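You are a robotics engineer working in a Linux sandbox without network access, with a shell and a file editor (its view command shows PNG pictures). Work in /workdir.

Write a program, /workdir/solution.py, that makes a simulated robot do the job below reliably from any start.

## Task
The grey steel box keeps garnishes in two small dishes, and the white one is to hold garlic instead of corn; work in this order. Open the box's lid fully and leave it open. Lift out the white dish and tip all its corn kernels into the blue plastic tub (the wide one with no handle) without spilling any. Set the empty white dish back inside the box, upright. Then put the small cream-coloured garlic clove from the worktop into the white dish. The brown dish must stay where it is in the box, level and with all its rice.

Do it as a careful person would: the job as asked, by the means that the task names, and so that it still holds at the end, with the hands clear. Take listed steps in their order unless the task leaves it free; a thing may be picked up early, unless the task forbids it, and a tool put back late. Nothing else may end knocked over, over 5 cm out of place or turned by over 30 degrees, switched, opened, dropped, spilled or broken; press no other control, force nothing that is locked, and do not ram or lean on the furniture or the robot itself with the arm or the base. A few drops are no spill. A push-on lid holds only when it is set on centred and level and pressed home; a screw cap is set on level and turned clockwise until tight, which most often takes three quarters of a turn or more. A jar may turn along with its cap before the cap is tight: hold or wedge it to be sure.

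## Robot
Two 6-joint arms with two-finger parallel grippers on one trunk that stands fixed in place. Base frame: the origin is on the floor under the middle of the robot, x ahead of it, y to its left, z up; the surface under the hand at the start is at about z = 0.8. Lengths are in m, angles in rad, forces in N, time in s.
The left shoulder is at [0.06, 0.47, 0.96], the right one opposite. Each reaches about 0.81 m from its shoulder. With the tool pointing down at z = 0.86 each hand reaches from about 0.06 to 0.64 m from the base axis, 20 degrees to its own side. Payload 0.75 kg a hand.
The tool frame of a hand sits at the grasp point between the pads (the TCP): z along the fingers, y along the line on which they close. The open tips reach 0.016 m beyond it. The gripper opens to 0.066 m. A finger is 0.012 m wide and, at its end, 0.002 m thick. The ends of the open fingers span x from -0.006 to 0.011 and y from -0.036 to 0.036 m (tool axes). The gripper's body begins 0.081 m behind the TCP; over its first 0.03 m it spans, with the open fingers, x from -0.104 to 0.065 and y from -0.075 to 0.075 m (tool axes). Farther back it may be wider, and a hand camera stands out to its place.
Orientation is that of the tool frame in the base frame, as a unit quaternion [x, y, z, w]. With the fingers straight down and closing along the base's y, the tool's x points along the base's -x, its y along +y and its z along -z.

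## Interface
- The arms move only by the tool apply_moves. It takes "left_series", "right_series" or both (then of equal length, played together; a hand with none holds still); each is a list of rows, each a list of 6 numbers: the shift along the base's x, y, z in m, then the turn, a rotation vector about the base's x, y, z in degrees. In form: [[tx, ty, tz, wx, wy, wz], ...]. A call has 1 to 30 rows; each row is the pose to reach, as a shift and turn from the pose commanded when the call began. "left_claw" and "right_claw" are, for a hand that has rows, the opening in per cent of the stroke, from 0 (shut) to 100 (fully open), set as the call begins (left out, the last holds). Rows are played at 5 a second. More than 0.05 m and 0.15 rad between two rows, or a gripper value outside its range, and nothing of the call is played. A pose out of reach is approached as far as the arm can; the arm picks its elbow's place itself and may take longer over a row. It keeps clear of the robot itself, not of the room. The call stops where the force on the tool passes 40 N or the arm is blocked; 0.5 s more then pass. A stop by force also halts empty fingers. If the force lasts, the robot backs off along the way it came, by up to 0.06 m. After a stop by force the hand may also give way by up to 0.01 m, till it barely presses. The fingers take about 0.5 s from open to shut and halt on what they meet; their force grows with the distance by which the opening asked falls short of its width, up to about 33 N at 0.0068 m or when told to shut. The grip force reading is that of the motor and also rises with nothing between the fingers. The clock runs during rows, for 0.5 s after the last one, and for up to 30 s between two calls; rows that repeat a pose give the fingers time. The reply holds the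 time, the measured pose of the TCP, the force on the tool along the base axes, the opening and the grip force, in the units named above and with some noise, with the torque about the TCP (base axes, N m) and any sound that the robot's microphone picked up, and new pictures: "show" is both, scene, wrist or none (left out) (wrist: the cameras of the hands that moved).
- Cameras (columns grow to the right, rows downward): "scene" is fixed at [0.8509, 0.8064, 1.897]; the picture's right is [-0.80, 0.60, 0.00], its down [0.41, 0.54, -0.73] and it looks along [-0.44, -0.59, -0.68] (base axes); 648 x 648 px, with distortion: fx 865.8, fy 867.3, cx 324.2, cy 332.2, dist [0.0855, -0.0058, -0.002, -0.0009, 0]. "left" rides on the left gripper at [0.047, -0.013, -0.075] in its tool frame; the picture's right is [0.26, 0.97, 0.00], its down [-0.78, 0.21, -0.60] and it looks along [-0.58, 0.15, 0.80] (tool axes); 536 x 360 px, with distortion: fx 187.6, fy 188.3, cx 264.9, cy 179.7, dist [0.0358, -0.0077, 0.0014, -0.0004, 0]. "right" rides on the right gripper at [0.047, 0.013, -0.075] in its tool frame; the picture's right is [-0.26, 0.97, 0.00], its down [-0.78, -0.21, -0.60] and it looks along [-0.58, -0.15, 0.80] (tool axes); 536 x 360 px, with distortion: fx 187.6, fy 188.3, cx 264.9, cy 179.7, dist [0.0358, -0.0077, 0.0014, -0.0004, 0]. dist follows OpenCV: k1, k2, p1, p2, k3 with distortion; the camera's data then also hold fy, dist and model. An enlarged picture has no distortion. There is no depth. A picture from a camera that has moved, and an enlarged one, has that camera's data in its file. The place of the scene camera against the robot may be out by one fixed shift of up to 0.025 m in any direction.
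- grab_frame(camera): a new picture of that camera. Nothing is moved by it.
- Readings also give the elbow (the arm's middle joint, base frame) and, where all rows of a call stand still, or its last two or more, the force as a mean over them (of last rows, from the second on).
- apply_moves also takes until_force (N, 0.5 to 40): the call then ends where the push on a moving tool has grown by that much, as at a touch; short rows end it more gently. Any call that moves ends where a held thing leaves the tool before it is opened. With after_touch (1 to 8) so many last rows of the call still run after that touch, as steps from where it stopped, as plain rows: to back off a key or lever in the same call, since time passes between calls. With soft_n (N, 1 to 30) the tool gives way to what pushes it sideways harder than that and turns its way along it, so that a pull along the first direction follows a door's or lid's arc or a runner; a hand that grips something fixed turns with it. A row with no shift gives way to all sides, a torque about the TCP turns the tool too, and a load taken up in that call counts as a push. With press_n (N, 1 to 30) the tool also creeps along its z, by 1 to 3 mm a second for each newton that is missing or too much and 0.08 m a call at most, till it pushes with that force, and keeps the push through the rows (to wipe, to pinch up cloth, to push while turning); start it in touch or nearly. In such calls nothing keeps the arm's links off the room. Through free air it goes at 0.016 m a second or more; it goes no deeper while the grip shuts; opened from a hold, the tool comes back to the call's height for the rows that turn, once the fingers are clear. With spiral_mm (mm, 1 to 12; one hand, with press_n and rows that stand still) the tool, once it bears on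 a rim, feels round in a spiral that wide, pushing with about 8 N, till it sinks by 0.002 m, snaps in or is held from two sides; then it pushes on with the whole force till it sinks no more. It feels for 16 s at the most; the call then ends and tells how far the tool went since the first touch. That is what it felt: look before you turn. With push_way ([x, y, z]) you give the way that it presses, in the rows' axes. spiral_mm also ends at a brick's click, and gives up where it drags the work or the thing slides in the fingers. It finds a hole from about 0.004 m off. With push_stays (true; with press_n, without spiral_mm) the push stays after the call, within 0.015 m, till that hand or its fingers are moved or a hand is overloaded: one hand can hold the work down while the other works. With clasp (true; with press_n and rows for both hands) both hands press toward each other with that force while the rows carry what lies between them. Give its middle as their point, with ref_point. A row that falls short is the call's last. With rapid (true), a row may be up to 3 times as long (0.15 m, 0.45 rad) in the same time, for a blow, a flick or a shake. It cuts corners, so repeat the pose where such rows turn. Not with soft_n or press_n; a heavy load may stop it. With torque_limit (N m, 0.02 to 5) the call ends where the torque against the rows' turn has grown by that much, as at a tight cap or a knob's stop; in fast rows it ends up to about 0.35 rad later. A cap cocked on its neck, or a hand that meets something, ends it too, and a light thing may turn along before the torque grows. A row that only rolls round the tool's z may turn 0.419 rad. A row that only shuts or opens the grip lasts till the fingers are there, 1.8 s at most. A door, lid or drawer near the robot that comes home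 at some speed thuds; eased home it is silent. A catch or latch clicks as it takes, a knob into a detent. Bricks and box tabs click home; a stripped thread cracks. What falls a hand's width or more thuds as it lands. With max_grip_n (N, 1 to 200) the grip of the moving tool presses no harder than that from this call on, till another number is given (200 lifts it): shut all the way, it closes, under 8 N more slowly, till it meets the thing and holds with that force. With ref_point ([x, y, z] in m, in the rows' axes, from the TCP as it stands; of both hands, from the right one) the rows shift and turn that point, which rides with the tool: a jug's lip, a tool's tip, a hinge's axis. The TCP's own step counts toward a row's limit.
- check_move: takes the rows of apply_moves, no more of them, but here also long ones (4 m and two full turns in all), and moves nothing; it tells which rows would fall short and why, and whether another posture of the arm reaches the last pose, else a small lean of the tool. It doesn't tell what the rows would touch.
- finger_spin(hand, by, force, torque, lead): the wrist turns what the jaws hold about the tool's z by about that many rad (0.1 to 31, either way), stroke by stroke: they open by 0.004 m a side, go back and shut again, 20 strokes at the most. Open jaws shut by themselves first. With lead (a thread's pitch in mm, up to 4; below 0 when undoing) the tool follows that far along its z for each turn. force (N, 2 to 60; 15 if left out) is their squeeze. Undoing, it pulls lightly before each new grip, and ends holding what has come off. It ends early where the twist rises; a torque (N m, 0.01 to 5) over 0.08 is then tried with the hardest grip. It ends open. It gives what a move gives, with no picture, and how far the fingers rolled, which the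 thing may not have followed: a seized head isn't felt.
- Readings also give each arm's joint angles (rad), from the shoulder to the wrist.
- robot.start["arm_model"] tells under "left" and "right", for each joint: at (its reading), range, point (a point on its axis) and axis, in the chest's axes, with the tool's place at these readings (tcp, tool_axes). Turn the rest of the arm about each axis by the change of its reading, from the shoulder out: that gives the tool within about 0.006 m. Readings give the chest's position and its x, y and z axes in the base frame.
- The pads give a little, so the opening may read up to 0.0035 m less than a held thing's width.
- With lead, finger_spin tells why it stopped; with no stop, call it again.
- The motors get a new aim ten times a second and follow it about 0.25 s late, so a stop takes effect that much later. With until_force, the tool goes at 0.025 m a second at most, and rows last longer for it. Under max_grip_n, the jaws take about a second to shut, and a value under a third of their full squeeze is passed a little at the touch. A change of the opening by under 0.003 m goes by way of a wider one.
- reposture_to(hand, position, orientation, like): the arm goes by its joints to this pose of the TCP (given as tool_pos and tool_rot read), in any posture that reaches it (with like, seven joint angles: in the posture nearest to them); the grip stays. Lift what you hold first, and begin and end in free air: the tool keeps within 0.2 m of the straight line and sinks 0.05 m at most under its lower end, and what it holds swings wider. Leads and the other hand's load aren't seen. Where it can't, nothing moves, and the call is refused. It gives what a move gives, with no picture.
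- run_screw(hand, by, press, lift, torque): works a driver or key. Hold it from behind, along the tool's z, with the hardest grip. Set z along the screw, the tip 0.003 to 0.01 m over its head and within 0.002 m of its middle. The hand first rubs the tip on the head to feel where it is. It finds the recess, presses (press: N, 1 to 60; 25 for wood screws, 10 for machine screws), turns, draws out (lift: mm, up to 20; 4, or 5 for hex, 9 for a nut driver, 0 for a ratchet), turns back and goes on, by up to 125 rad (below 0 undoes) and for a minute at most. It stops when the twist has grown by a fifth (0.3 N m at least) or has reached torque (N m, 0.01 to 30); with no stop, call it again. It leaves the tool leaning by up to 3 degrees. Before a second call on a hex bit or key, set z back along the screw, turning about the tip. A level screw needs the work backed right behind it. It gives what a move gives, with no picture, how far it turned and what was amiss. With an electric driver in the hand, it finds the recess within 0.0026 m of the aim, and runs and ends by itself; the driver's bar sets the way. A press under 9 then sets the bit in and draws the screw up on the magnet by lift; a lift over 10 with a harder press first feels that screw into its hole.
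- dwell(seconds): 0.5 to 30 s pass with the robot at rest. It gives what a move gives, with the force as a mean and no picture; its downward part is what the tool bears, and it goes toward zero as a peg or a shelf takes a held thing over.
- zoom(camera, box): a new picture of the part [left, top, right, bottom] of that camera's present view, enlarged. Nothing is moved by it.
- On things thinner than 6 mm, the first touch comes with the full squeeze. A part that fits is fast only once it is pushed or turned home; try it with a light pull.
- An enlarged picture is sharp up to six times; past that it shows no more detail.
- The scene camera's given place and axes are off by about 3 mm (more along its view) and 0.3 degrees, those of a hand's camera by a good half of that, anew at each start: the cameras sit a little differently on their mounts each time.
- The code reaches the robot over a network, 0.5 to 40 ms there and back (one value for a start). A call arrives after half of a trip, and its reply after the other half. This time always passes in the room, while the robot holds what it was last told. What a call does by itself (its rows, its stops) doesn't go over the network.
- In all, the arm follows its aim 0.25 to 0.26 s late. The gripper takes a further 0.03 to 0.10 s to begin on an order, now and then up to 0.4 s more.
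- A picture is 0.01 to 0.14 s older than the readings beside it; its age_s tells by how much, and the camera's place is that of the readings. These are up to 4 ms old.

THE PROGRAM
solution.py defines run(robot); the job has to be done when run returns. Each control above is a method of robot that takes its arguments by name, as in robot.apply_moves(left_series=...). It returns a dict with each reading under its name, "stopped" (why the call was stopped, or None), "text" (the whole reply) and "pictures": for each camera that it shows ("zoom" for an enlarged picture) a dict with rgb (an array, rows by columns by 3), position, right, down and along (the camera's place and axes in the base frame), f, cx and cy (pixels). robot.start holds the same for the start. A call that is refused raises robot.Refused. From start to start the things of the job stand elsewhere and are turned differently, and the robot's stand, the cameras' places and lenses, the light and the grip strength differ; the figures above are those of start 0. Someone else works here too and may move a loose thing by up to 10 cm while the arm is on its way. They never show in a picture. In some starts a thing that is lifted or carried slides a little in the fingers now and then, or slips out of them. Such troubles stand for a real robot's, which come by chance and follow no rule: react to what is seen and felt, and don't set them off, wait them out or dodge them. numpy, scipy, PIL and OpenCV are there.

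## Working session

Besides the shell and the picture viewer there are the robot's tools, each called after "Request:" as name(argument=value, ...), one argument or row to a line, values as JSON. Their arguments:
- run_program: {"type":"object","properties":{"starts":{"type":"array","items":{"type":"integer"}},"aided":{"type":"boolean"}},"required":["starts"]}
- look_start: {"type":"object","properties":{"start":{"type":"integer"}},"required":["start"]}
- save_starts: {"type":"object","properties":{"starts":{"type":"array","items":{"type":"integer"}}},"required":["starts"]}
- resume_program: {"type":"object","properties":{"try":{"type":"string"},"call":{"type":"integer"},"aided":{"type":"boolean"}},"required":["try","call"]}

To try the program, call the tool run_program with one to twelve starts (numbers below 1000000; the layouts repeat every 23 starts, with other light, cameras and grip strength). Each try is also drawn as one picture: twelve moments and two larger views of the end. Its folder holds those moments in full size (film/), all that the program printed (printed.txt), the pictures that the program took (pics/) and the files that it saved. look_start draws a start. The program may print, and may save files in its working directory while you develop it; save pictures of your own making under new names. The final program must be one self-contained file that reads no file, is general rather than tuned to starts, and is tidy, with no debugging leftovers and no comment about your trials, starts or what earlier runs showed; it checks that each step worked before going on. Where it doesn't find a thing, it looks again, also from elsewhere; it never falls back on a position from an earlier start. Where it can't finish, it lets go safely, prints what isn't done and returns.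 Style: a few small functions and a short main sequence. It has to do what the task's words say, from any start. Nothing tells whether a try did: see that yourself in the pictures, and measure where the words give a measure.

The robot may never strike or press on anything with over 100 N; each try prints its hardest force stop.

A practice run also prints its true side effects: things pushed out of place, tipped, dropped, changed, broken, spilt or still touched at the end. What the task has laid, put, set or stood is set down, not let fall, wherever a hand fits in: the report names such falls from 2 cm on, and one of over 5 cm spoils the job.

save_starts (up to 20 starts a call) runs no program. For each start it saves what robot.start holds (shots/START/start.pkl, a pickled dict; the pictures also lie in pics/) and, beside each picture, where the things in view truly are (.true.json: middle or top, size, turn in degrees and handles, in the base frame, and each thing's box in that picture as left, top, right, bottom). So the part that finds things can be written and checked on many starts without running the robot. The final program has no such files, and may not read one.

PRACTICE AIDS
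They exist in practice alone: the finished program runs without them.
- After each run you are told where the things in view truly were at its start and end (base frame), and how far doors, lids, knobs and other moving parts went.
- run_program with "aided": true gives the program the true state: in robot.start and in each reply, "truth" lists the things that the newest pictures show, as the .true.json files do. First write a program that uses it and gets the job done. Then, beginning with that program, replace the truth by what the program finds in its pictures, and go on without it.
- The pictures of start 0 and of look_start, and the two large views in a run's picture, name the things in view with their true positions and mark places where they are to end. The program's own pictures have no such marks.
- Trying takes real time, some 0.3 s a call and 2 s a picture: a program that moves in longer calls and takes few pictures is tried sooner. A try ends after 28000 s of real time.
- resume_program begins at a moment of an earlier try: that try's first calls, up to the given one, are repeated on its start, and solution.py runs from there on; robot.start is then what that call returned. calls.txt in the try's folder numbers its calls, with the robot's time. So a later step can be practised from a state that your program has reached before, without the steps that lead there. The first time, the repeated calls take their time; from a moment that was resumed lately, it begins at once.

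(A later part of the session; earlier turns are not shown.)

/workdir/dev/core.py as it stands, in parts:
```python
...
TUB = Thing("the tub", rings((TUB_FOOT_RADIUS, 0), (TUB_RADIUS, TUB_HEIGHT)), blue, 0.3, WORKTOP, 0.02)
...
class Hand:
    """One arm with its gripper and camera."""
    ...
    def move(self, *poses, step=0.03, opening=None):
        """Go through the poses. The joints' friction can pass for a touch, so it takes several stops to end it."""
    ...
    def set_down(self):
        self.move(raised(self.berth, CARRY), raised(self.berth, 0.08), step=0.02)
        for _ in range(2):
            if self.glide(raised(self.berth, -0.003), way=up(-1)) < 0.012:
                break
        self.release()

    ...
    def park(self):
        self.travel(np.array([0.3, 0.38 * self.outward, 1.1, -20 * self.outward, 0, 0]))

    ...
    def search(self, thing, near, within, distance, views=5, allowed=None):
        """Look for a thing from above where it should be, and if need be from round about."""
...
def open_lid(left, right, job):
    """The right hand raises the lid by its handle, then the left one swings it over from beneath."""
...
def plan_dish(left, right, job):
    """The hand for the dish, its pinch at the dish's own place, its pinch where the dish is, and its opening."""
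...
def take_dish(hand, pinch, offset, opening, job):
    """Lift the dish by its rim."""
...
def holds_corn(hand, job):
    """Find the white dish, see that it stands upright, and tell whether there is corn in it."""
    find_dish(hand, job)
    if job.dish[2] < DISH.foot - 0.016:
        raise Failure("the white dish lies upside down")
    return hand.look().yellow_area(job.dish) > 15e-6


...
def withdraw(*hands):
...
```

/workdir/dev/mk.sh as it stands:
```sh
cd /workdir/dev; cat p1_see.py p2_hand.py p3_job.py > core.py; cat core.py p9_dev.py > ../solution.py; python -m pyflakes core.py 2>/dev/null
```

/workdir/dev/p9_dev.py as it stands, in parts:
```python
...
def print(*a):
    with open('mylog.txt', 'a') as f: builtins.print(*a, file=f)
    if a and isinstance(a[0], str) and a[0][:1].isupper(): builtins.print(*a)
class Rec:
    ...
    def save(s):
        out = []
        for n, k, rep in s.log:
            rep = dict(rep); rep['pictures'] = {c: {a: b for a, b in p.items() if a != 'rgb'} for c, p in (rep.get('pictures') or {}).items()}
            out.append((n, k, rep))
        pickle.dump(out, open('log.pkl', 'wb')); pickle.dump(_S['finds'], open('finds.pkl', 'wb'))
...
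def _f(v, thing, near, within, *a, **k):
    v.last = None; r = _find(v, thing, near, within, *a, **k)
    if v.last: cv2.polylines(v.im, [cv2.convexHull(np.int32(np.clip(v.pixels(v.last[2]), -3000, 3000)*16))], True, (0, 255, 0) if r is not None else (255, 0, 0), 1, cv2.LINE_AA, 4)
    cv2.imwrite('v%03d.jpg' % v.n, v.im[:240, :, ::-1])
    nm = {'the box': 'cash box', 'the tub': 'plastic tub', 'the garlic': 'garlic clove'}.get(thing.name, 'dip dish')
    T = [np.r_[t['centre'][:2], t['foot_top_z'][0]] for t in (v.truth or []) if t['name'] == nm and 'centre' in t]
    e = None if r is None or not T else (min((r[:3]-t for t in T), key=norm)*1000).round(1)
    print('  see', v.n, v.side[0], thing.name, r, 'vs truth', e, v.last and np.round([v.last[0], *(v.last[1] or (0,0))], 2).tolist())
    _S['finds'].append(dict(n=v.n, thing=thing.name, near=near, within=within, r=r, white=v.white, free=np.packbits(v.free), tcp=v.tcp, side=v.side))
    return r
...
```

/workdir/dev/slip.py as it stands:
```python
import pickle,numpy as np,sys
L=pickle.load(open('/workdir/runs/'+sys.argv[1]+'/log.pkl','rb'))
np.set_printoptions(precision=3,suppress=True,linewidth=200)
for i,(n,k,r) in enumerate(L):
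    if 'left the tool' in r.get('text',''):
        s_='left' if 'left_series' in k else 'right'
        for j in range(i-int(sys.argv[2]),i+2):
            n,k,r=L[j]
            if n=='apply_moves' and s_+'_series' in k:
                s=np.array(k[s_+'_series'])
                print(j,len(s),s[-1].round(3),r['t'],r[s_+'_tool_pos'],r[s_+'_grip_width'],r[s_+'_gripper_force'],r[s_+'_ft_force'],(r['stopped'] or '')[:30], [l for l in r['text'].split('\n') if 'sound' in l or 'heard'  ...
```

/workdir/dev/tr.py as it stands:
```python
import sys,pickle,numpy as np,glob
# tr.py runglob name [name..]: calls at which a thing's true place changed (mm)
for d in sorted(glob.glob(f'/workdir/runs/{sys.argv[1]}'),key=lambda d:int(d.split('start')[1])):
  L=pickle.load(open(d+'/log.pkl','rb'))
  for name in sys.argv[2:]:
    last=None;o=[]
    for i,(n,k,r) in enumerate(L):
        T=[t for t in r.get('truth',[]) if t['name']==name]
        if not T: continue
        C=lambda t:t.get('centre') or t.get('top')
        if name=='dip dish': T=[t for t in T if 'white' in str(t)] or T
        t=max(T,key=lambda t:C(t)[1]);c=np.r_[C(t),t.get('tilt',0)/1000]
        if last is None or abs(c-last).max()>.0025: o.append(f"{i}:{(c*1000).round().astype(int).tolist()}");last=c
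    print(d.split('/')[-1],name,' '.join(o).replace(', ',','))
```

View /workdir/runs/031_start113/film.png

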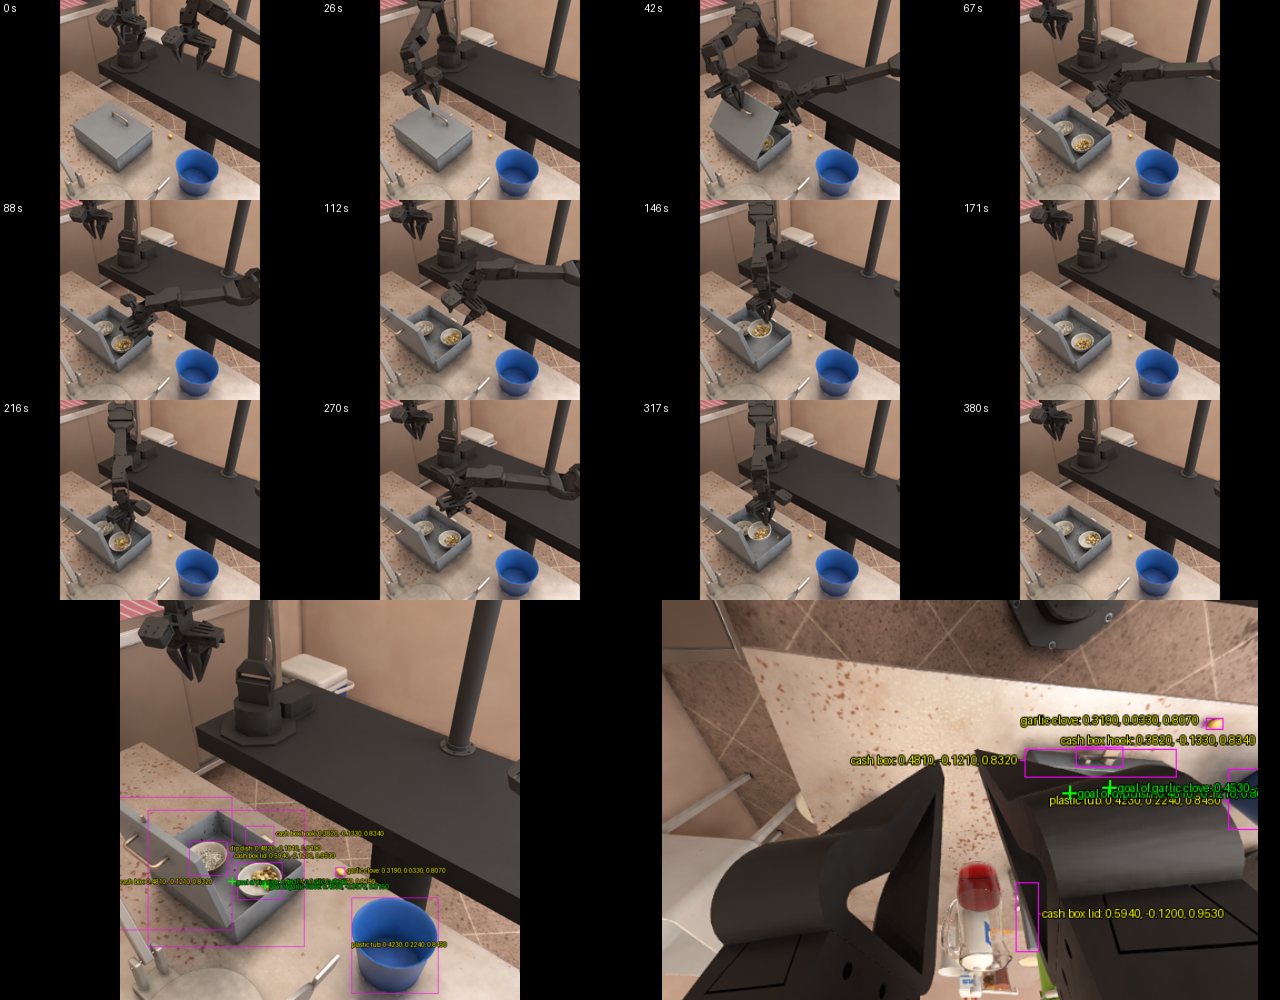

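```bash
cd /workdir/dev; sed -e 's/  */ /g; s/\[ /[/g; s/ \]/]/g; s/the //; s/vs truth/e/; s/0\.\([0-9]\)/.\1/g' ../runs/031_start113/mylog.txt | cut -c1-170 | tail -14; wc -l ../runs/031_start113/calls.txt; sed -n 196,201p ../runs/031_start113/calls.txt
cat > ../solution.py <<'E'
import numpy as np
def run(robot):
    robot.grab_frame(camera='left')
    for i in range(36):
        r=robot.apply_moves(left_series=[[0,0,0.004,0,0,0]])
        T=[t for t in r.get('truth',[]) if t['name']=='dip dish' and 'centre' in t]
        t=max(T,key=lambda t:t['centre'][1]) if T else {}
        print(i,r['t'],round(r['left_tool_pos'][2]*1e3),r['left_grip_width'],r['left_gripper_force'],t.get('centre'),t.get('tilt'),(r['stopped'] or '')[30:50])
        if r['stopped']: break
E
```

```text
 see 199 l white dish [.4775 -.0701 .8045 -2.5022] e [-3.5 .9 .5] [.0, -.25, -.84]
207 l glide [.4274 -.0435 .882] err [.3 .7 -2.1] w .0172 [[-2,0,7 -1,-1,1 -1,1,-4 1,0,1 1,1,2 1,1,2 1,1,-2 0,1,-2]]
 see 208 l white dish [.4793 -.071 .8071 -2.0093] e [-1.7 0. 3.1] [.0, -.32, -.92]
213 l glide [.4331 -.0535 .865] err [-.1 -.6 .3] w .0172 [[1,-1,1 0,0,0 -1,1,0 -1,0,0 0,-1,0]]
 see 214 l white dish [.4795 -.0715 .8067 -2.0982] e [-1.5 -.5 2.7] [.0, -.37, -.94]
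221 l glide [.4384 -.0657 .8397] err [-.3 -.7 .1] w .0172 [[0,1,0 0,1,0 1,0,1 0,0,0 1,-1,0 1,0,2 0,-1,0]]
222 l grip 0 w .0024 moved [.3 -.4 .4]
223 l t374 to [.4375 -.0696 .9605] [-67. 27. 31.] err [-.8 1.6 -19.] F [2. -2. -8.] w .0002 
best tub 22.2 -122.3
224 l t374 to [.3977 .2459 .9531] [-122. 12. 31.] err [40. -312.3 -4.1] F [-19. 27. -7.] w .0002 stopped in row 1 (left hand): held thing left the tool; the commanded pos
Trouble: what left hand held slipped out
225 l t379 to [.3 .38 1.1] [-20. 0. 0.] err [4.1 -5.6 5.] F [10. -6. 6.] w .0002 
226 r t380 to [.3 -.38 1.1] [20. 0. 0.] err [2.6 2.4 -3.1] F [3. 1. 3.] w .0171 
Not done: empty white dish into the tub; put the garlic into the white dish
288 ../runs/031_start113/calls.txt
196 264.7 s apply_moves
197 265.4 s apply_moves
198 267.1 s apply_moves
199 269.9 s apply_moves
200 270.7 s apply_moves
201 275.0 s apply_moves
```

Request:
resume_program(
  try="031_start113",
  call=198,
  aided=true,
)

```text
start 113: the program ran to its end; ended at 294 s after 37 calls; force stops 0; side effects: dish is still touched; picture: runs/032_start113/film.png
truly, at the start (base frame, m): cash box lid middle [0.479, -0.12, 0.873], turned to -0.0 degrees (shut 0.0, open 100.0); plastic tub middle [0.423, 0.224, 0.845], turned -40.0 degrees; garlic clove middle [0.319, 0.033, 0.807], turned 32.0 degrees; cash box hook middle [0.381, -0.131, 0.834], turned to 80.0 degrees (shut 0.0, open 80.0); cash box middle [0.48, -0.12, 0.832], turned -90.0 degrees; press lever middle [0.7, -0.1, 0.997], turned to 115.0 degrees (shut -14.0, open 115.0)
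truly, at the end (base frame, m): cash box lid middle [0.595, -0.12, 0.953], turned to 100.0 degrees (shut 0.0, open 100.0); dip dish middle [0.482, -0.077, 0.953], turned 169.0 degrees; plastic tub middle [0.423, 0.224, 0.845], turned -40.0 degrees; cash box top [0.482, -0.121, 0.804], turned -90.0 degrees; garlic clove middle [0.319, 0.033, 0.807], turned 32.0 degrees; dip dish middle [0.482, -0.181, 0.819], turned -90.0 degrees; cash box hook middle [0.383, -0.132, 0.834], turned to 80.0 degrees (shut 0.0, open 80.0); cash box middle [0.482, -0.121, 0.832], turned -90.0 degrees; press lever middle [0.7, -0.1, 0.997], turned to 115.0 degrees (shut -14.0, open 115.0); tortilla press middle [0.7, 0.072, 0.843], turned -90.0 degrees; sealed salt shaker middle [0.75, -0.18, 0.844], turned -90.0 degrees; press plate middle [0.697, 0.215, 0.933], turned to 105.0 degrees (shut 0.0, open 105.0); plastic cup middle [0.62, -0.45, 0.854], turned -90.0 degrees; hibiscus jug middle [0.79, -0.3, 0.905], turned -50.0 degrees
truly, parts that move: cash box lid turns from 0 (shut) to 100 (open) degrees: -0 at the start, -0 to 100 on the way, 100 at the end; cash box hook turns from 0 (shut) to 80 (open) degrees: 80 at the start, 80 to 80 on the way, 80 at the end; press lever turns from -14 (shut) to 115 (open) degrees: 115 at the start, 115 to 115 on the way, 115 at the end; press plate turns from 0 (shut) to 105 (open) degrees: 105 at the start, 105 to 105 on the way, 105 at the end
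0 267.8 839 0.0036 22.0 [0.483, -0.074, 0.819] 0 
1 268.7 839 0.0036 22.5 [0.483, -0.074, 0.819] 1 
2 269.5 839 0.0036 21.6 [0.482, -0.074, 0.819] 1 
3 270.2 840 0.0036 21.5 [0.482, -0.073, 0.82] 2 
4 270.9 843 0.0036 21.6 [0.481, -0.072, 0.822] 2 
5 271.6 844 0.0036 21.8 [0.481, -0.072, 0.823] 3 
6 272.3 844 0.0036 22.1 [0.48, -0.072, 0.823] 3 
7 273.0 846 0.0036 22.4 [0.479, -0.071, 0.824] 3 
8 273.8 846 0.0036 22.1 [0.478, -0.071, 0.825] 4 
9 274.5 853 0.0036 22.5 [0.479, -0.072, 0.831] 3 
10 275.2 855 0.0036 21.6 [0.479, -0.072, 0.833] 4 
11 275.9 860 0.0036 21.9 [0.48, -0.073, 0.838] 3 
12 276.7 860 0.0036 22.4 [0.479, -0.072, 0.839] 4 
13 277.4 863 0.0036 22.2 [0.479, -0.072, 0.841] 4 
14 278.2 869 0.0036 22.1 [0.48, -0.073, 0.847] 4 
15 278.9 875 0.0036 22.0 [0.48, -0.074, 0.853] 4 
16 279.6 876 0.0036 22.3 [0.48, -0.074, 0.854] 4 
17 280.3 878 0.0036 22.0 [0.479, -0.073, 0.856] 4 
18 281.0 881 0.0036 22.0 [0.479, -0.073, 0.859] 4 
19 281.8 884 0.0036 22.0 [0.479, -0.073, 0.862] 4 
20 282.5 890 0.0036 22.0 [0.48, -0.074, 0.868] 4 
21 283.2 894 0.0036 22.3 [0.48, -0.074, 0.872] 4 
22 283.9 901 0.0036 22.1 [0.48, -0.075, 0.88] 4 
23 284.6 910 0.0036 21.9 [0.481, -0.076, 0.889] 3 
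24 285.4 917 0.0036 21.6 [0.481, -0.076, 0.896] 3 
25 286.1 922 0.0036 21.7 [0.482, -0.077, 0.901] 3 
26 286.9 926 0.0036 21.8 [0.481, -0.076, 0.905] 3 
27 287.6 931 0.0036 21.7 [0.482, -0.076, 0.91] 3 
28 288.3 938 0.0036 22.1 [0.481, -0.076, 0.917] 3 
29 289.0 946 0.0036 21.9 [0.482, -0.077, 0.925] 3 
30 289.8 960 0.0036 22.2 [0.483, -0.078, 0.94] 2 
31 290.5 964 0.0036 21.9 [0.483, -0.078, 0.944] 2 
32 291.2 967 0.0035 22.1 [0.483, -0.078, 0.946] 2 
33 292.1 971 0.0035 21.9 [0.482, -0.077, 0.95] 2 
34 292.8 972 0.0035 22.5 [0.482, -0.078, 0.952] 2 
35 293.6 974 0.0036 22.1 [0.482, -0.077, 0.953] 2
```

Request:
resume_program(
  try="029_start112",
  call=60,
  aided=true,
)

```text
start 112: the program ran to its end; ended at 116 s after 37 calls; force stops 0; side effects: dish is still touched; picture: runs/033_start112/film.png
truly, at the start (base frame, m): cash box lid middle [0.429, -0.02, 0.873], turned to -0.0 degrees (shut 0.0, open 100.0); plastic tub middle [0.458, 0.303, 0.845], turned -170.0 degrees; garlic clove middle [0.271, 0.045, 0.807], turned 113.0 degrees; cash box hook middle [0.331, -0.031, 0.834], turned to 80.0 degrees (shut 0.0, open 80.0); cash box middle [0.43, -0.02, 0.832], turned -90.0 degrees; press lever middle [0.65, 0.0, 0.997], turned to 115.0 degrees (shut -14.0, open 115.0)
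truly, at the end (base frame, m): cash box lid middle [0.557, -0.025, 0.953], turned to 100.0 degrees (shut 0.0, open 100.0); dip dish middle [0.437, 0.035, 0.926], turned -90.0 degrees; plastic tub middle [0.458, 0.303, 0.845], turned -170.0 degrees; garlic clove middle [0.271, 0.045, 0.807], turned 113.0 degrees; dip dish middle [0.443, -0.083, 0.819], turned -91.0 degrees; cash box hook middle [0.345, -0.032, 0.834], turned to 80.0 degrees (shut 0.0, open 80.0); cash box middle [0.444, -0.023, 0.832], turned -91.0 degrees; press lever middle [0.65, 0.0, 0.997], turned to 115.0 degrees (shut -14.0, open 115.0); tortilla press middle [0.65, 0.171, 0.843], turned -90.0 degrees; sealed salt shaker middle [0.7, -0.08, 0.844], turned -90.0 degrees; press plate middle [0.647, 0.315, 0.933], turned to 105.0 degrees (shut 0.0, open 105.0); plastic cup middle [0.57, -0.35, 0.854], turned -90.0 degrees; hibiscus jug middle [0.74, -0.2, 0.905], turned -50.0 degrees
truly, parts that move: cash box lid turns from 0 (shut) to 100 (open) degrees: -0 at the start, -0 to 100 on the way, 100 at the end; cash box hook turns from 0 (shut) to 80 (open) degrees: 80 at the start, 80 to 80 on the way, 80 at the end; press lever turns from -14 (shut) to 115 (open) degrees: 115 at the start, 115 to 115 on the way, 115 at the end; press plate turns from 0 (shut) to 105 (open) degrees: 105 at the start, 105 to 105 on the way, 105 at the end
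0 90.0 842 0.004 24.2 [0.444, 0.033, 0.819] 0 
1 90.8 841 0.004 24.0 [0.443, 0.034, 0.819] 0 
2 91.5 842 0.004 24.1 [0.441, 0.035, 0.819] 0 
3 92.3 842 0.004 24.0 [0.441, 0.036, 0.819] 1 
4 93.0 842 0.004 23.9 [0.44, 0.037, 0.819] 1 
5 93.7 844 0.004 24.3 [0.439, 0.037, 0.82] 2 
6 94.5 845 0.004 23.6 [0.438, 0.038, 0.82] 3 
7 95.2 848 0.0034 24.3 [0.437, 0.038, 0.821] 6 
8 95.9 850 0.0035 23.8 [0.436, 0.039, 0.822] 7 
9 96.7 852 0.0035 23.5 [0.435, 0.04, 0.823] 9 
10 97.4 855 0.0035 24.0 [0.435, 0.04, 0.827] 9 
11 98.1 859 0.0035 23.7 [0.435, 0.04, 0.831] 9 
12 98.9 863 0.0035 24.1 [0.435, 0.039, 0.835] 9 
13 99.6 866 0.0035 24.2 [0.435, 0.039, 0.838] 9 
14 100.3 871 0.0035 24.3 [0.435, 0.04, 0.843] 9 
15 101.1 875 0.0035 23.7 [0.435, 0.039, 0.847] 9 
16 101.8 880 0.0035 23.9 [0.436, 0.038, 0.852] 9 
17 102.5 884 0.0035 23.9 [0.435, 0.038, 0.855] 9 
18 103.3 888 0.0035 24.1 [0.436, 0.038, 0.859] 9 
19 104.0 892 0.0035 23.8 [0.435, 0.038, 0.863] 9 
20 104.7 895 0.0035 24.2 [0.436, 0.038, 0.867] 9 
21 105.5 899 0.0035 24.2 [0.435, 0.038, 0.871] 9 
22 106.2 903 0.0035 24.3 [0.436, 0.037, 0.874] 9 
23 106.9 907 0.0035 24.2 [0.436, 0.037, 0.878] 9 
24 107.7 910 0.0035 23.9 [0.436, 0.037, 0.882] 9 
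25 108.4 915 0.0035 23.4 [0.436, 0.037, 0.886] 10 
26 109.1 919 0.0035 23.9 [0.437, 0.036, 0.89] 10 
27 109.9 923 0.0035 23.9 [0.436, 0.036, 0.894] 10 
28 110.6 928 0.0035 24.6 [0.437, 0.036, 0.899] 10 
29 111.3 932 0.0035 24.0 [0.437, 0.036, 0.903] 10 
30 112.1 936 0.0035 23.9 [0.436, 0.036, 0.907] 10 
31 112.8 939 0.0035 24.2 [0.437, 0.035, 0.91] 10 
32 113.5 943 0.0035 23.7 [0.437, 0.035, 0.914] 10 
33 114.3 947 0.0035 24.3 [0.437, 0.035, 0.918] 10 
34 115.0 952 0.0035 24.2 [0.437, 0.035, 0.923] 10 
35 115.7 955 0.0035 24.0 [0.437, 0.035, 0.926] 10
```

```bash
cd /workdir/dev; cat > h1.py <<'E'

def run(robot):
    robot = Rec(robot)
    left, right = hands = Hand(robot, "left"), Hand(robot, "right")
    job = SimpleNamespace(pinch_room=0.011); out = []
    try:
        withdraw(*hands); open_lid(left, right, job)
        job.tub = left.search(TUB, [0.4, 0.22], 0.2, 0.22)
        for i in range(8):
            tag = ''
            try:
                holds_corn(left, job)
                hand, pinch, offset, opening = plan_dish(left, right, job)
                if hand is right: left.park()
                g = len(robot.log); tag = hand.side[0]
                take_dish(hand, pinch, offset, opening, job)
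                tag += ' lifted %.1f' % (hand.width*1e3)
                p = hand.pose
                hand.move(p + [0, 0, 0, 0, -12, 0], p + [-.02, .01, 0.02, -15, 6, 0], p, step=0.02)
                tag += ' %.1f' % (hand.width*1e3)
                hand.set_down()
                if hand is right: right.park()
            except Failure as f:
                tag += ' LOST' if 'slipped' in str(f) else ' '+str(f)[:30]
                withdraw(*hands)
            w = [r[hand.side+'_grip_width'] for n, k, r in robot.log[g:] if k.get(hand.side+'_claw') == 0][:1]
            out.append('%s:%s' % (w and round(w[0]*1e3, 1), tag))
        withdraw(*hands)
    except Exception: builtins.print(traceback.format_exc()[-500:])
    finally: robot.save(); builtins.print(' | '.join(out))
E
sh mk.sh; cat h1.py >> ../solution.py
```

```text
(no output)
```

Request:
run_program(
  starts=[113,117,123,100,102],
  aided=true,
)

```text
start 113: the program ran to its end; ended at 459 s after 392 calls; force stops 0; side effects: none; picture: runs/034_start113/film.png
truly, at the start (base frame, m): cash box lid middle [0.479, -0.12, 0.873], turned to -0.0 degrees (shut 0.0, open 100.0); plastic tub middle [0.423, 0.224, 0.845], turned -40.0 degrees; garlic clove middle [0.319, 0.033, 0.807], turned 32.0 degrees; cash box hook middle [0.381, -0.131, 0.834], turned to 80.0 degrees (shut 0.0, open 80.0); cash box middle [0.48, -0.12, 0.832], turned -90.0 degrees; press lever middle [0.7, -0.1, 0.997], turned to 115.0 degrees (shut -14.0, open 115.0)
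truly, at the end (base frame, m): cash box lid middle [0.595, -0.119, 0.953], turned to 100.0 degrees (shut 0.0, open 100.0); dip dish middle [0.476, -0.071, 0.819], turned 149.0 degrees; plastic tub middle [0.423, 0.224, 0.845], turned -40.0 degrees; cash box top [0.481, -0.119, 0.804], turned -90.0 degrees; garlic clove middle [0.319, 0.033, 0.807], turned 32.0 degrees; dip dish middle [0.482, -0.179, 0.819], turned -90.0 degrees; cash box hook middle [0.382, -0.13, 0.834], turned to 80.0 degrees (shut 0.0, open 80.0); plastic cup middle [0.62, -0.45, 0.854], turned -90.0 degrees; kitchen scale tare button middle [0.594, 0.365, 0.819], slid to -0.0 (shut 0.0, open 0.002); cash box middle [0.481, -0.119, 0.832], turned -90.0 degrees
truly, parts that move: cash box lid turns from 0 (shut) to 100 (open) degrees: -0 at the start, -0 to 100 on the way, 100 at the end; cash box hook turns from 0 (shut) to 80 (open) degrees: 80 at the start, 80 to 80 on the way, 80 at the end; press lever turns from -14 (shut) to 115 (open) degrees: 115 at the start, 115 to 115 on the way, 115 at the end; press plate turns from 0 (shut) to 105 (open) degrees: 105 at the start, 105 to 105 on the way, 105 at the end; kitchen scale tare button slides from 0 (shut) to 2 (open) mm: -0 at the start, -0 to -0 on the way, -0 at the end
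3.7:l lifted 3.6 3.6 | 2.6:l lifted 2.1 2.0 | 2.8:l lifted 2.2 2.2 | 3.7:r lifted 3.1 3.1 | 4.1:l LOST | 2.6:l lifted 2.2 2.2 | 3.7:l lifted 3.7 3.7 | 3.7:r lifted 2.0 2.0

start 117: the program ran to its end; ended at 467 s after 391 calls; force stops 0; side effects: none; picture: runs/034_start117/film.png
truly, at the start (base frame, m): cash box lid middle [0.479, -0.12, 0.873], turned to -0.0 degrees (shut 0.0, open 100.0); plastic tub middle [0.47, 0.133, 0.845], turned 62.0 degrees; garlic clove middle [0.302, 0.097, 0.807], turned -144.0 degrees; cash box hook middle [0.381, -0.131, 0.834], turned to 80.0 degrees (shut 0.0, open 80.0); cash box middle [0.48, -0.12, 0.832], turned -90.0 degrees; press lever middle [0.7, -0.1, 0.997], turned to 115.0 degrees (shut -14.0, open 115.0)
truly, at the end (base frame, m): cash box lid middle [0.594, -0.124, 0.953], turned to 100.0 degrees (shut 0.0, open 100.0); dip dish middle [0.482, -0.071, 0.819], turned -178.0 degrees; plastic tub middle [0.47, 0.133, 0.845], turned 62.0 degrees; garlic clove middle [0.302, 0.097, 0.807], turned -144.0 degrees; dip dish middle [0.479, -0.182, 0.819], turned -91.0 degrees; cash box hook middle [0.381, -0.129, 0.834], turned to 80.0 degrees (shut 0.0, open 80.0); kitchen scale tare button middle [0.594, 0.365, 0.819], slid to -0.0 (shut 0.0, open 0.002); plastic cup middle [0.62, -0.45, 0.854], turned -90.0 degrees; cash box middle [0.48, -0.121, 0.832], turned -91.0 degrees
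truly, parts that move: cash box lid turns from 0 (shut) to 100 (open) degrees: -0 at the start, -0 to 100 on the way, 100 at the end; cash box hook turns from 0 (shut) to 80 (open) degrees: 80 at the start, 80 to 80 on the way, 80 at the end; press lever turns from -14 (shut) to 115 (open) degrees: 115 at the start, 115 to 115 on the way, 115 at the end; kitchen scale tare button slides from 0 (shut) to 2 (open) mm: -0 at the start, -0 to -0 on the way, -0 at the end; press plate turns from 0 (shut) to 105 (open) degrees: 105 at the start, 105 to 105 on the way, 105 at the end
3.4:l lifted 3.4 3.7 | 2.9:l lifted 2.4 2.4 | 3.2:l lifted 3.0 2.5 | 3.1:r lifted 2.6 2.6 | 3.2:l lifted 2.8 2.8 | 2.4:l lifted 2.3 2.3 | 2.4:r lifted 2.4 2.4 | 2.1:l lifted 2.0 2.0

start 123: the program ran to its end; ended at 451 s after 366 calls; force stops 0; side effects: none; picture: runs/034_start123/film.png
truly, at the start (base frame, m): cash box lid middle [0.429, -0.12, 0.873], turned to -0.0 degrees (shut 0.0, open 100.0); plastic tub middle [0.358, 0.152, 0.845], turned -93.0 degrees; garlic clove middle [0.252, 0.089, 0.807], turned 47.0 degrees; cash box hook middle [0.331, -0.131, 0.834], turned to 80.0 degrees (shut 0.0, open 80.0); cash box middle [0.43, -0.12, 0.832], turned -90.0 degrees; press lever middle [0.65, -0.1, 0.997], turned to 115.0 degrees (shut -14.0, open 115.0); press plate middle [0.647, 0.215, 0.933], turned to 105.0 degrees (shut 0.0, open 105.0)
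truly, at the end (base frame, m): cash box lid middle [0.541, -0.121, 0.953], turned to 100.0 degrees (shut 0.0, open 100.0); dip dish middle [0.419, -0.064, 0.819], turned 141.0 degrees; plastic tub middle [0.358, 0.152, 0.845], turned -93.0 degrees; cash box top [0.428, -0.122, 0.804], turned -90.0 degrees; garlic clove middle [0.252, 0.089, 0.807], turned 47.0 degrees; dip dish middle [0.429, -0.182, 0.819], turned -90.0 degrees; cash box hook middle [0.329, -0.133, 0.834], turned to 80.0 degrees (shut 0.0, open 80.0); kitchen scale tare button middle [0.544, 0.365, 0.819], slid to -0.0 (shut 0.0, open 0.002); plastic cup middle [0.57, -0.45, 0.854], turned -90.0 degrees; cash box middle [0.428, -0.122, 0.832], turned -90.0 degrees; press plate middle [0.647, 0.215, 0.933], turned to 105.0 degrees (shut 0.0, open 105.0); enamel mug middle [0.57, -0.59, 0.84], turned -70.0 degrees; kitchen scale middle [0.63, 0.42, 0.809], turned -90.0 degrees
truly, parts that move: cash box lid turns from 0 (shut) to 100 (open) degrees: -0 at the start, -0 to 100 on the way, 100 at the end; cash box hook turns from 0 (shut) to 80 (open) degrees: 80 at the start, 80 to 80 on the way, 80 at the end; press lever turns from -14 (shut) to 115 (open) degrees: 115 at the start, 115 to 115 on the way, 115 at the end; press plate turns from 0 (shut) to 105 (open) degrees: 105 at the start, 105 to 105 on the way, 105 at the end; kitchen scale tare button slides from 0 (shut) to 2 (open) mm: -0 at the start, -0 to -0 on the way, -0 at the end
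3.2:l lifted 2.1 2.1 LOST | 3.2:l LOST | 3.6:r lifted 2.5 2.5 | 4.5:l lifted 3.7 3.7 | 3.0:r lifted 2.1 2.1 | 3.6:l LOST | 5.8:r lifted 3.5 3.0 | 4.5:l lifted 3.2 3.2

start 100: the program ran to its end; ended at 441 s after 373 calls; force stops 0; side effects: none; picture: runs/034_start100/film.png
truly, at the start (base frame, m): cash box lid middle [0.429, -0.12, 0.873], turned to -0.0 degrees (shut 0.0, open 100.0); plastic tub middle [0.358, 0.152, 0.845], turned -93.0 degrees; garlic clove middle [0.252, 0.089, 0.807], turned 47.0 degrees; cash box hook middle [0.331, -0.131, 0.834], turned to 80.0 degrees (shut 0.0, open 80.0); cash box middle [0.43, -0.12, 0.832], turned -90.0 degrees; press lever middle [0.65, -0.1, 0.997], turned to 115.0 degrees (shut -14.0, open 115.0); press plate middle [0.647, 0.215, 0.933], turned to 105.0 degrees (shut 0.0, open 105.0)
truly, at the end (base frame, m): cash box lid middle [0.541, -0.121, 0.953], turned to 100.0 degrees (shut 0.0, open 100.0); dip dish middle [0.434, -0.076, 0.819], turned -130.0 degrees; plastic tub middle [0.358, 0.152, 0.845], turned -93.0 degrees; cash box top [0.428, -0.122, 0.804], turned -90.0 degrees; garlic clove middle [0.252, 0.089, 0.807], turned 47.0 degrees; dip dish middle [0.428, -0.182, 0.819], turned -90.0 degrees; cash box hook middle [0.329, -0.133, 0.834], turned to 80.0 degrees (shut 0.0, open 80.0); kitchen scale tare button middle [0.544, 0.365, 0.819], slid to -0.0 (shut 0.0, open 0.002); plastic cup middle [0.57, -0.45, 0.854], turned -90.0 degrees; cash box middle [0.428, -0.122, 0.832], turned -90.0 degrees; press plate middle [0.647, 0.215, 0.933], turned to 105.0 degrees (shut 0.0, open 105.0); enamel mug middle [0.57, -0.59, 0.84], turned -70.0 degrees; kitchen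 scale middle [0.63, 0.42, 0.809], turned -90.0 degrees
truly, parts that move: cash box lid turns from 0 (shut) to 100 (open) degrees: -0 at the start, -0 to 100 on the way, 100 at the end; cash box hook turns from 0 (shut) to 80 (open) degrees: 80 at the start, 80 to 80 on the way, 80 at the end; press lever turns from -14 (shut) to 115 (open) degrees: 115 at the start, 115 to 115 on the way, 115 at the end; press plate turns from 0 (shut) to 105 (open) degrees: 105 at the start, 105 to 105 on the way, 105 at the end; kitchen scale tare button slides from 0 (shut) to 2 (open) mm: -0 at the start, -0 to -0 on the way, -0 at the end
2.5:l lifted 2.1 2.1 | 2.7:l lifted 2.0 2.0 | 2.2:l lifted 2.0 2.1 | []:r the fingers did not get down t | 3.0:r lifted 2.0 2.0 | 2.8:l lifted 1.9 2.3 | 3.3:l lifted 2.5 2.6 | 0.0:l the dish's rim was missed

start 102: the program ran to its end; ended at 435 s after 374 calls; force stops 0; side effects: none; picture: runs/034_start102/film.png
truly, at the start (base frame, m): cash box lid middle [0.429, -0.17, 0.873], turned to -0.0 degrees (shut 0.0, open 100.0); plastic tub middle [0.451, 0.193, 0.845], turned -93.0 degrees; garlic clove middle [0.253, 0.08, 0.807], turned -1.0 degrees; cash box hook middle [0.331, -0.181, 0.834], turned to 80.0 degrees (shut 0.0, open 80.0); cash box middle [0.43, -0.17, 0.832], turned -90.0 degrees; press lever middle [0.65, -0.15, 0.997], turned to 115.0 degrees (shut -14.0, open 115.0); press plate middle [0.647, 0.165, 0.933], turned to 105.0 degrees (shut 0.0, open 105.0)
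truly, at the end (base frame, m): cash box lid middle [0.535, -0.164, 0.953], turned to 100.0 degrees (shut 0.0, open 100.0); dip dish middle [0.425, -0.114, 0.819], turned -115.0 degrees; plastic tub middle [0.451, 0.193, 0.845], turned -93.0 degrees; garlic clove middle [0.253, 0.08, 0.807], turned -1.0 degrees; dip dish middle [0.421, -0.222, 0.819], turned -91.0 degrees; cash box hook middle [0.322, -0.171, 0.834], turned to 80.0 degrees (shut 0.0, open 80.0); cash box middle [0.422, -0.162, 0.832], turned -91.0 degrees; plastic cup middle [0.57, -0.5, 0.854], turned -90.0 degrees; press lever middle [0.65, -0.15, 0.997], turned to 115.0 degrees (shut -14.0, open 115.0); kitchen scale middle [0.63, 0.37, 0.809], turned -90.0 degrees; press plate middle [0.647, 0.165, 0.933], turned to 105.0 degrees (shut 0.0, open 105.0); enamel mug middle [0.57, -0.64, 0.84], turned -70.0 degrees
truly, parts that move: cash box lid turns from 0 (shut) to 100 (open) degrees: -0 at the start, -0 to 100 on the way, 100 at the end; cash box hook turns from 0 (shut) to 80 (open) degrees: 80 at the start, 80 to 80 on the way, 80 at the end; press lever turns from -14 (shut) to 115 (open) degrees: 115 at the start, 115 to 115 on the way, 115 at the end; press plate turns from 0 (shut) to 105 (open) degrees: 105 at the start, 105 to 105 on the way, 105 at the end; kitchen scale tare button slides from 0 (shut) to 2 (open) mm: -0 at the start, -0 to -0 on the way, -0 at the end
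2.6:l lifted 2.6 2.6 | []:l the white dish is no longer wh | 2.1:l lifted 2.1 2.0 | 2.4:l lifted 2.4 2.4 | 1.9:l lifted 1.9 1.9 | 2.5:l lifted 2.5 2.4 | 3.9:r lifted 3.5 3.5 | 2.1:l lifted 2.1 2.1
```

```bash
cd /workdir/dev; python slip.py 034_start123 4 | cut -c1-170; python slip.py 034_start113 2 | cut -c1-170; python tr.py 034_start123 'dip dish' | tr ' ' '\n' | awk -F'[][,:]' '{ if ($5<=821 || $6>12) printf "%s ", $0 }' | cut -c1-1500
```

```text
63 1 [ 0.003 -0.003 -0.012 -0.    -0.     0.   ] 94.5 [0.3807, -0.0533, 0.9121] 0.0024 23.4 [-18.9, 27.1, -4.5]  []
64 1 [ 0.002 -0.001 -0.012  0.     0.    -0.   ] 95.2 [0.3841, -0.0564, 0.9049] 0.0024 23.3 [1.4, -3.7, 5.4]  []
65 1 [-0.001  0.002 -0.012 -0.    -0.     0.   ] 95.9 [0.3823, -0.0531, 0.8815] 0.0024 22.8 [9.6, -15.4, 3.0]  []
66 1 [ 0.    -0.002 -0.011  0.     0.    -0.   ] 96.6 [0.3843, -0.0555, 0.8805] 0.0023 22.9 [-4.3, 5.0, 3.7]  []
67 1 [-0.002  0.001 -0.011 -0.    -0.     0.   ] 97.6 [0.3839, -0.0547, 0.871] 0.0 16.8 [-13.7, 21.4, -3.2] stopped in row 1 (left hand):  []
68 20 [-0.084  0.435  0.229  8.657 12.715 85.429] 102.1 [0.3057, 0.3749, 1.1099] 0.0 16.7 [12.2, -6.6, 6.2]  []
94 1 [ 0.001 -0.001 -0.003  0.     0.     0.   ] 129.6 [0.3906, -0.0567, 0.852] 0.0169 0.1 [-12.5, 19.2, 1.8]  []
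95 1 [ 0.001 -0.    -0.003  0.     0.     0.   ] 130.3 [0.3914, -0.0568, 0.8482] 0.0169 0.0 [-12.8, 19.1, 2.1]  []
96 1 [ 0.001 -0.001 -0.003  0.     0.     0.   ] 131.0 [0.3925, -0.0581, 0.8449] 0.0169 0.0 [-15.9, 23.6, 1.7]  []
97 5 [0. 0. 0. 0. 0. 0.] 132.7 [0.3935, -0.0589, 0.845] 0.0032 23.2 [-2.9, 3.8, 4.5]  []
98 11 [-0.001  0.001  0.13   0.     0.     0.   ] 135.7 [0.3958, -0.0602, 0.9707] 0.0 17.4 [9.4, -14.9, 6.8] stopped in row 11 (left hand): []
99 18 [-0.096  0.44   0.129  4.318 20.171 79.408] 139.8 [0.3038, 0.3772, 1.107] 0.0 16.9 [12.6, -6.3, 6.5]  []
262 1 [ 0.001 -0.001 -0.003  0.     0.     0.   ] 327.1 [0.3763, -0.0614, 0.8499] 0.0172 0.0 [-12.8, 21.3, 1.4]  []
263 1 [ 0.    -0.001 -0.003  0.     0.     0.   ] 327.8 [0.3766, -0.0623, 0.8469] 0.0172 0.1 [-13.6, 23.3, 1.5]  []
264 1 [ 0.    -0.001 -0.003  0.     0.     0.   ] 328.5 [0.3771, -0.0632, 0.8435] 0.0172 0.0 [-12.9, 22.2, 1.6]  []
265 5 [0. 0. 0. 0. 0. 0.] 330.2 [0.3782, -0.0647, 0.8448] 0.0036 22.8 [-11.5, 18.8, 2.3]  []
266 11 [-0.008  0.013  0.13   0.     0.     0.   ] 333.0 [0.3731, -0.0574, 0.9369] 0.0001 17.0 [-10.1, 17.2, -0.7] stopped in row 11 (left hand): []
267 18 [-0.073  0.437  0.163  7.679 13.007 85.354] 337.1 [0.3052, 0.3727, 1.1026] 0.0001 17.2 [12.5, -5.7, 6.4]  []
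242 1 [ 0.001 -0.002 -0.002  0.     0.     0.   ] 289.3 [0.4349, -0.061, 0.836] 0.0174 0.1 [-17.2, 24.5, 2.0]  []
243 5 [0. 0. 0. 0. 0. 0.] 291.0 [0.4364, -0.0631, 0.8393] 0.0041 22.2 [-16.0, 20.7, 3.4]  []
244 11 [-0.011  0.014  0.13   0.     0.     0.   ] 293.1 [0.435, -0.0625, 0.8916] 0.0003 15.2 [8.8, -11.2, 5.5] stopped in row 8 (left hand):  []
245 21 [-0.135  0.442  0.208 12.658 19.404 77.116] 297.9 [0.3047, 0.3754, 1.1033] 0.0003 15.6 [11.6, -5.1, 5.7]  []
034_start123 dip dish 29:[428,-67,819,0] 59:[425,-61,820,3] 66:[416,-60,829,30] 67:[440,-69,819,0] 97:[437,-67,819,1] 98:[393,-58,819,0] 129:[396,-62,819,1] 140:[426,-76,821,5] 141:[425,-76,820,2] 171:[420,-71,819,0] 185:[427,-64,821,6] 187:[427,-65,819,1] 189:[419,-61,819,0] 218:[419,-68,819,0] 230:[427,-76,821,5] 232:[427,-76,819,1] 238:[423,-76,819,0] 265:[419,-74,819,1] 266:[384,-62,819,0] 299:[391,-65,821,6] 309:[430,-76,821,6] 310:[429,-76,820,3] 312:[430,-76,819,0] 316:[424,-75,819,0] 345:[421,-69,819,0] 358:[421,-64,820,4] 359:[421,-64,819,1] 
```

```bash
cd /workdir/dev; grep -n "best the white\|grip 0 \|yellow\|glide.*0\.8[34]" ../runs/034_start100/mylog.txt | sed -e 's/  */ /g; s/\[ /[/g; s/ \]/]/g; s/the //; s/vs truth/e/; s/0\.\([0-9]\)/.\1/g; s/array//g' | cut -c1-150 | grep -v "white dish [0-9.]* \[-" | tail -32; grep -n -B3 -A1 "None e" ../runs/034_start102/mylog.txt | cut -c1-150 | head -20;  python tr.py 034_start102 'cash box' | tr ' ' '\n' | awk -F'[][,:]' '{k=$3" "$4; if (k!=l) printf "%s ", $0; l=k }'
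```

```text
39:60 l glide [.3836 -.0541 .8474] err [.1 .9 -.1] w .0169 [[0,1,0 -2,2,-4 0,-1,1 0,0,0 0,1,0 0,1,0]]
40:61 l grip 0 w .0025 moved [1.3 -2. .7]
44:76 l glide [.384 -.0539 .8445] err [-.7 -.7 7.3] w .0021 [[-1,2,14 2,-2,12 0,1,-7 1,0,6 0,0,3 1,0,1 1,-1,2 -1,-1,-2 -2,-1,1 -1,-1,3 0,-2,3 1,4,-8]]
50:yellow 2261
58:105 l glide [.3824 -.0486 .847] err [-.1 -.8 -.5] w .0169 [[0,1,-1 1,1,0 -1,0,0 -1,0,0 -1,0,-1 0,-1,0]]
59:106 l grip 0 w .0027 moved [1.1 -.4 1.]
63:123 l glide [.3835 -.0547 .8438] err [0. -.5 4.3] w .0026 [[-1,1,24 2,-3,6 -1,1,-10 0,0,5 0,-1,5 0,-1,0 0,-1,0 0,0,-1 0,-1,3 0,0,0 0,-1,2 0,-1,2 0,
69:yellow 2216
77:152 l glide [.3767 -.0512 .8472] err [.1 -1.6 .8] w .0167 [[0,1,-1 0,2,0 0,0,0 0,-1,0 1,-1,2 0,-2,1]]
78:153 l grip 0 w .0022 moved [.9 -1.3 .6]
82:169 l glide [.3828 -.0555 .844] err [-2.4 0. 1.] w .0024 [[-1,2,17 2,-3,13 0,1,-12 1,0,7 1,0,3 0,0,1 0,0,2 0,-1,0 0,-1,1 -1,-2,1 -1,-2,3 -3,-1,-2 -
88:yellow 2217
91:best white dish 7.7 ['right', ([-.041, -.006, .033, 63.079, 18. , -34.921]), ([-.034, -.023, .033, 89.435, 18. , -34.921]), .017]
99:201 r glide [.3799 -.0841 .8368] err [1.7 4. 5.1] w .0169 [[-2,-2,-3 -1,-1,-1 0,0,-1 1,1,0 1,1,2 2,3,2 -4,-3,-4]]
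104:yellow 2250
107:best white dish 7.7 ['right', ([-.041, -.006, .033, 63.079, 18. , -34.921]), ([-.034, -.023, .033, 89.474, 18. , -34.921]), .017]
115:230 r glide [.38 -.0841 .8368] err [.1 .3 .3] w .0172 [[0,1,2 0,-1,0 -1,-1,-2 -2,-2,-4 0,0,0]]
116:231 r grip 0 w .003 moved [1.2 2.5 2.2]
120:245 r glide [.3843 -.0722 .8334] err [-.6 1. 1.7] w .0025 [[0,-1,0 1,0,-1 0,0,1 -1,0,0 0,1,0 0,0,0 0,1,1 0,1,2 0,2,2 -1,1,2 0,-5,-8]]
126:yellow 2256
134:274 l glide [.3802 -.0622 .8451] err [.2 -.2 .6] w .0171 [[-2,3,-4 0,-1,0 1,-1,2 0,-1,-1 1,0,3 0,0,0]]
135:275 l grip 0 w .0028 moved [.4 -.5 .2]
139:285 l glide [.3852 -.0585 .844] err [1.1 -2.3 33.8] w .0023 [[-1,3,-1 0,0,0 2,-3,4 -1,2,-17 -1,2,5 1,-1,8 0,-1,-3]]
140:293 l glide [.3852 -.0585 .844] err [.5 .6 12.1] w .0022 [[-1,0,-9 0,-1,4 0,-1,2 0,-1,0 0,-1,1 0,-1,3 0,-1,3 1,4,-5]]
146:yellow 2258
154:322 l glide [.3813 -.0534 .8457] err [-.6 1.9 -.1] w .0172 [[0,-2,0 0,-1,3 1,-1,1 -1,1,-3 -1,2,-1]]
155:323 l grip 0 w .0033 moved [.4 -1. 1.1]
159:332 l glide [.3844 -.0574 .845] err [2.7 -2.4 41.8] w .0017 [[-2,3,-1 0,0,1 2,-1,-3 0,3,-14 2,0,12 -1,-2,4]]
160:339 l glide [.3844 -.0574 .845] err [.9 -.8 13.2] w .0022 [[1,1,-12 1,0,4 0,-1,0 -2,0,-2 -2,-1,4 0,-1,4 2,3,-3]]
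166:yellow 2291
174:368 l glide [.379 -.0565 .8455] err [.6 -.1 .6] w .0171 [[-1,-1,4 -1,-1,0 -1,1,-3 1,-1,1 1,-1,2 1,0,1]]
175:369 l grip 0 w .0 moved [-.1 .3 -1.1]
034_start102 0:[430,-170,832,0] 30:[430,-172,804,0] 85:[430,-171,804,0] 189:[428,-168,832,0] 239:[427,-168,804,0] 279:[422,-162,832,0] 
```

```bash
cd /workdir/dev; F='s/  */ /g; s/\[ /[/g; s/ \]/]/g; s/the //; s/vs truth/e/; s/0\.\([0-9]\)/.\1/g; s/array//g'; sed -n 157,177p ../runs/034_start100/mylog.txt | sed -e "$F" | cut -c1-170; python tr.py 034_start100 'dip dish' | tr ' ' '\n' | tail -32 | tr '\n' ' '; echo; grep -n "see .* white" ../runs/034_start102/mylog.txt | sed -n 6,12p | sed -e "$F" | cut -c1-150; grep -A14 "^25[0-9] l t" ../runs/034_start102/mylog.txt | sed -e "$F" | cut -c1-170 | tail -5;  python tr.py 034_start102 'dip dish' | tr ' ' '\n' | awk -F: '$1>255 && $1<325' | tr '\n' ' '
```

```text
325 l t389 to [.3758 -.0493 .9752] [-72. 15. 34.] err [-1.7 5.9 -.3] F [-18. 27. -9.] w .0026 
326 l t391 to [.3844 -.0574 .928] [-72. 15. 34.] err [-4. 4.8 -.5] F [5. -9. 5.] w .0024 
332 l glide [.3844 -.0574 .845] err [2.7 -2.4 41.8] w .0017 [[-2,3,-1 0,0,1 2,-1,-3 0,3,-14 2,0,12 -1,-2,4]]
339 l glide [.3844 -.0574 .845] err [.9 -.8 13.2] w .0022 [[1,1,-12 1,0,4 0,-1,0 -2,0,-2 -2,-1,4 0,-1,4 2,3,-3]]
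340 l grip .017 w .0172 moved [.7 .1 .7]
341 l t404 to [.3824 -.0445 .947] [-72. 15. 34.] err [-3.9 4.9 -26.8] F [6. -9. -5.] w .0172 
342 l t407 to [.3895 -.0289 .974] [-57. 20. -57.] err [-.8 4.3 -21.6] F [17. -27. 3.] w .0172 
343 l grip .066 w .0663 moved [-.3 .1 .4]
 see 344 l white dish [.413 -.0707 .8114 5.4296] e [-11. -2.7 7.4] [.0, -.3, -.9]
yellow 2291
best white dish 7.5 [-.04 .011 .033 -71.551 15. 34.449]
346 l t415 to [.3661 -.0384 .9265] [-72. 15. 34.] err [.5 4.6 6.1] F [3. -5. 8.] w .0172 
 see 347 l white dish [.4154 -.0688 .8132 7.3986] e [-8.6 -.8 9.2] [.0, -.32, -.84]
354 l glide [.3714 -.0451 .8945] err [1. -1.4 1.2] w .0172 [[-2,3,-3 -1,-1,-2 -1,0,1 -1,0,-1 0,-1,0 0,0,0 1,-1,1]]
 see 355 l white dish [.4175 -.0685 .8127 8.6004] e [-6.5 -.5 8.7] [.0, -.36, -.87]
361 l glide [.3753 -.0502 .8728] err [.4 -1.3 .2] w .0172 [[-2,0,-2 -1,2,-1 1,0,0 1,1,1 1,0,1 0,-1,0]]
 see 362 l white dish [.4189 -.068 .8125 6.19] e [-5.1 0. 8.5] [.0, -.3, -.85]
368 l glide [.379 -.0565 .8455] err [.6 -.1 .6] w .0171 [[-1,-1,4 -1,-1,0 -1,1,-3 1,-1,1 1,-1,2 1,0,1]]
369 l grip 0 w .0 moved [-.1 .3 -1.1]
370 l t438 to [.3 .38 1.1] [-20. 0. 0.] err [2.6 2.2 4.2] F [12. -5. 5.] w .0 
371 r t439 to [.3 -.38 1.1] [20. 0. 0.] err [-2.6 -1.7 4.4] F [0. 0. 0.] w .0172 
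277:[411,-55,930,11] 278:[423,-61,887,11] 279:[423,-62,874,11] 280:[425,-65,862,11] 281:[427,-68,854,11] 282:[423,-62,825,12] 284:[426,-67,826,11] 285:[426,-68,839,11] 286:[425,-65,822,8] 288:[426,-67,821,5] 289:[427,-67,820,2] 293:[427,-66,821,5] 294:[426,-65,819,0] 323:[422,-63,819,0] 324:[414,-52,915,10] 325:[414,-52,942,8] 326:[420,-63,894,8] 327:[421,-64,879,11] 328:[423,-68,868,11] 329:[425,-68,853,11] 330:[422,-63,826,12] 331:[425,-68,833,11] 332:[425,-70,846,13] 333:[423,-67,823,11] 335:[424,-69,821,5] 336:[425,-68,819,1] 339:[426,-68,821,6] 340:[424,-68,819,0] 366:[428,-73,822,8] 367:[429,-73,824,13] 368:[429,-74,826,19] 369:[434,-76,819,0] 
50: see 85 l white dish [.427 -.1122 .8107 .1667] e [-7. -2.2 6.7] [.0, -.29, -.87]
54: see 88 l white dish [.432 -.1081 .8159 -3.7515] e [-2. 1.9 11.9] [.0, -.25, -.74]
56: see 95 l white dish [.4332 -.1085 .8135 -5.0263] e [-.8 1.5 9.5] [.0, -.34, -.8]
58: see 101 l white dish None e None [.0, -.51, -.72]
63: see 106 l white dish [.4264 -.1118 .8107 -2.089] e [-7.6 -1.8 6.7] [.0, -.27, -.85]
67: see 109 l white dish [.4327 -.1087 .8147 -1.9547] e [-1.3 1.3 1.7] [.0, -.22, -.71]
69: see 116 l white dish [.4331 -.1092 .8131 -8.501] e [-.9 .8 9.1] [.0, -.28, -.8]
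262:[428,-109,820,4] 263:[427,-100,915,1] 264:[427,-99,948,4] 265:[431,-107,899,4] 266:[431,-109,885,3] 267:[431,-112,874,3] 268:[432,-114,866,4] 269:[430,-111,844,3] 271:[432,-114,840,4] 272:[431,-114,834,4] 273:[431,-113,829,4] 274:[432,-112,825,4] 275:[431,-112,821,4] 278:[433,-114,819,0] 279:[421,-109,819,0] 309:[415,-115,918,11] 310:[414,-114,937,10] 311:[427,-123,898,9] 312:[427,-122,886,9] 313:[427,-120,875,9] 314:[427,-120,863,9] 315:[426,-120,851,9] 316:[426,-120,838,9] 317:[426,-119,830,9] 318:[426,-119,824,9] 320:[427,-118,821,6] 322:[428,-117,820,2] 
```

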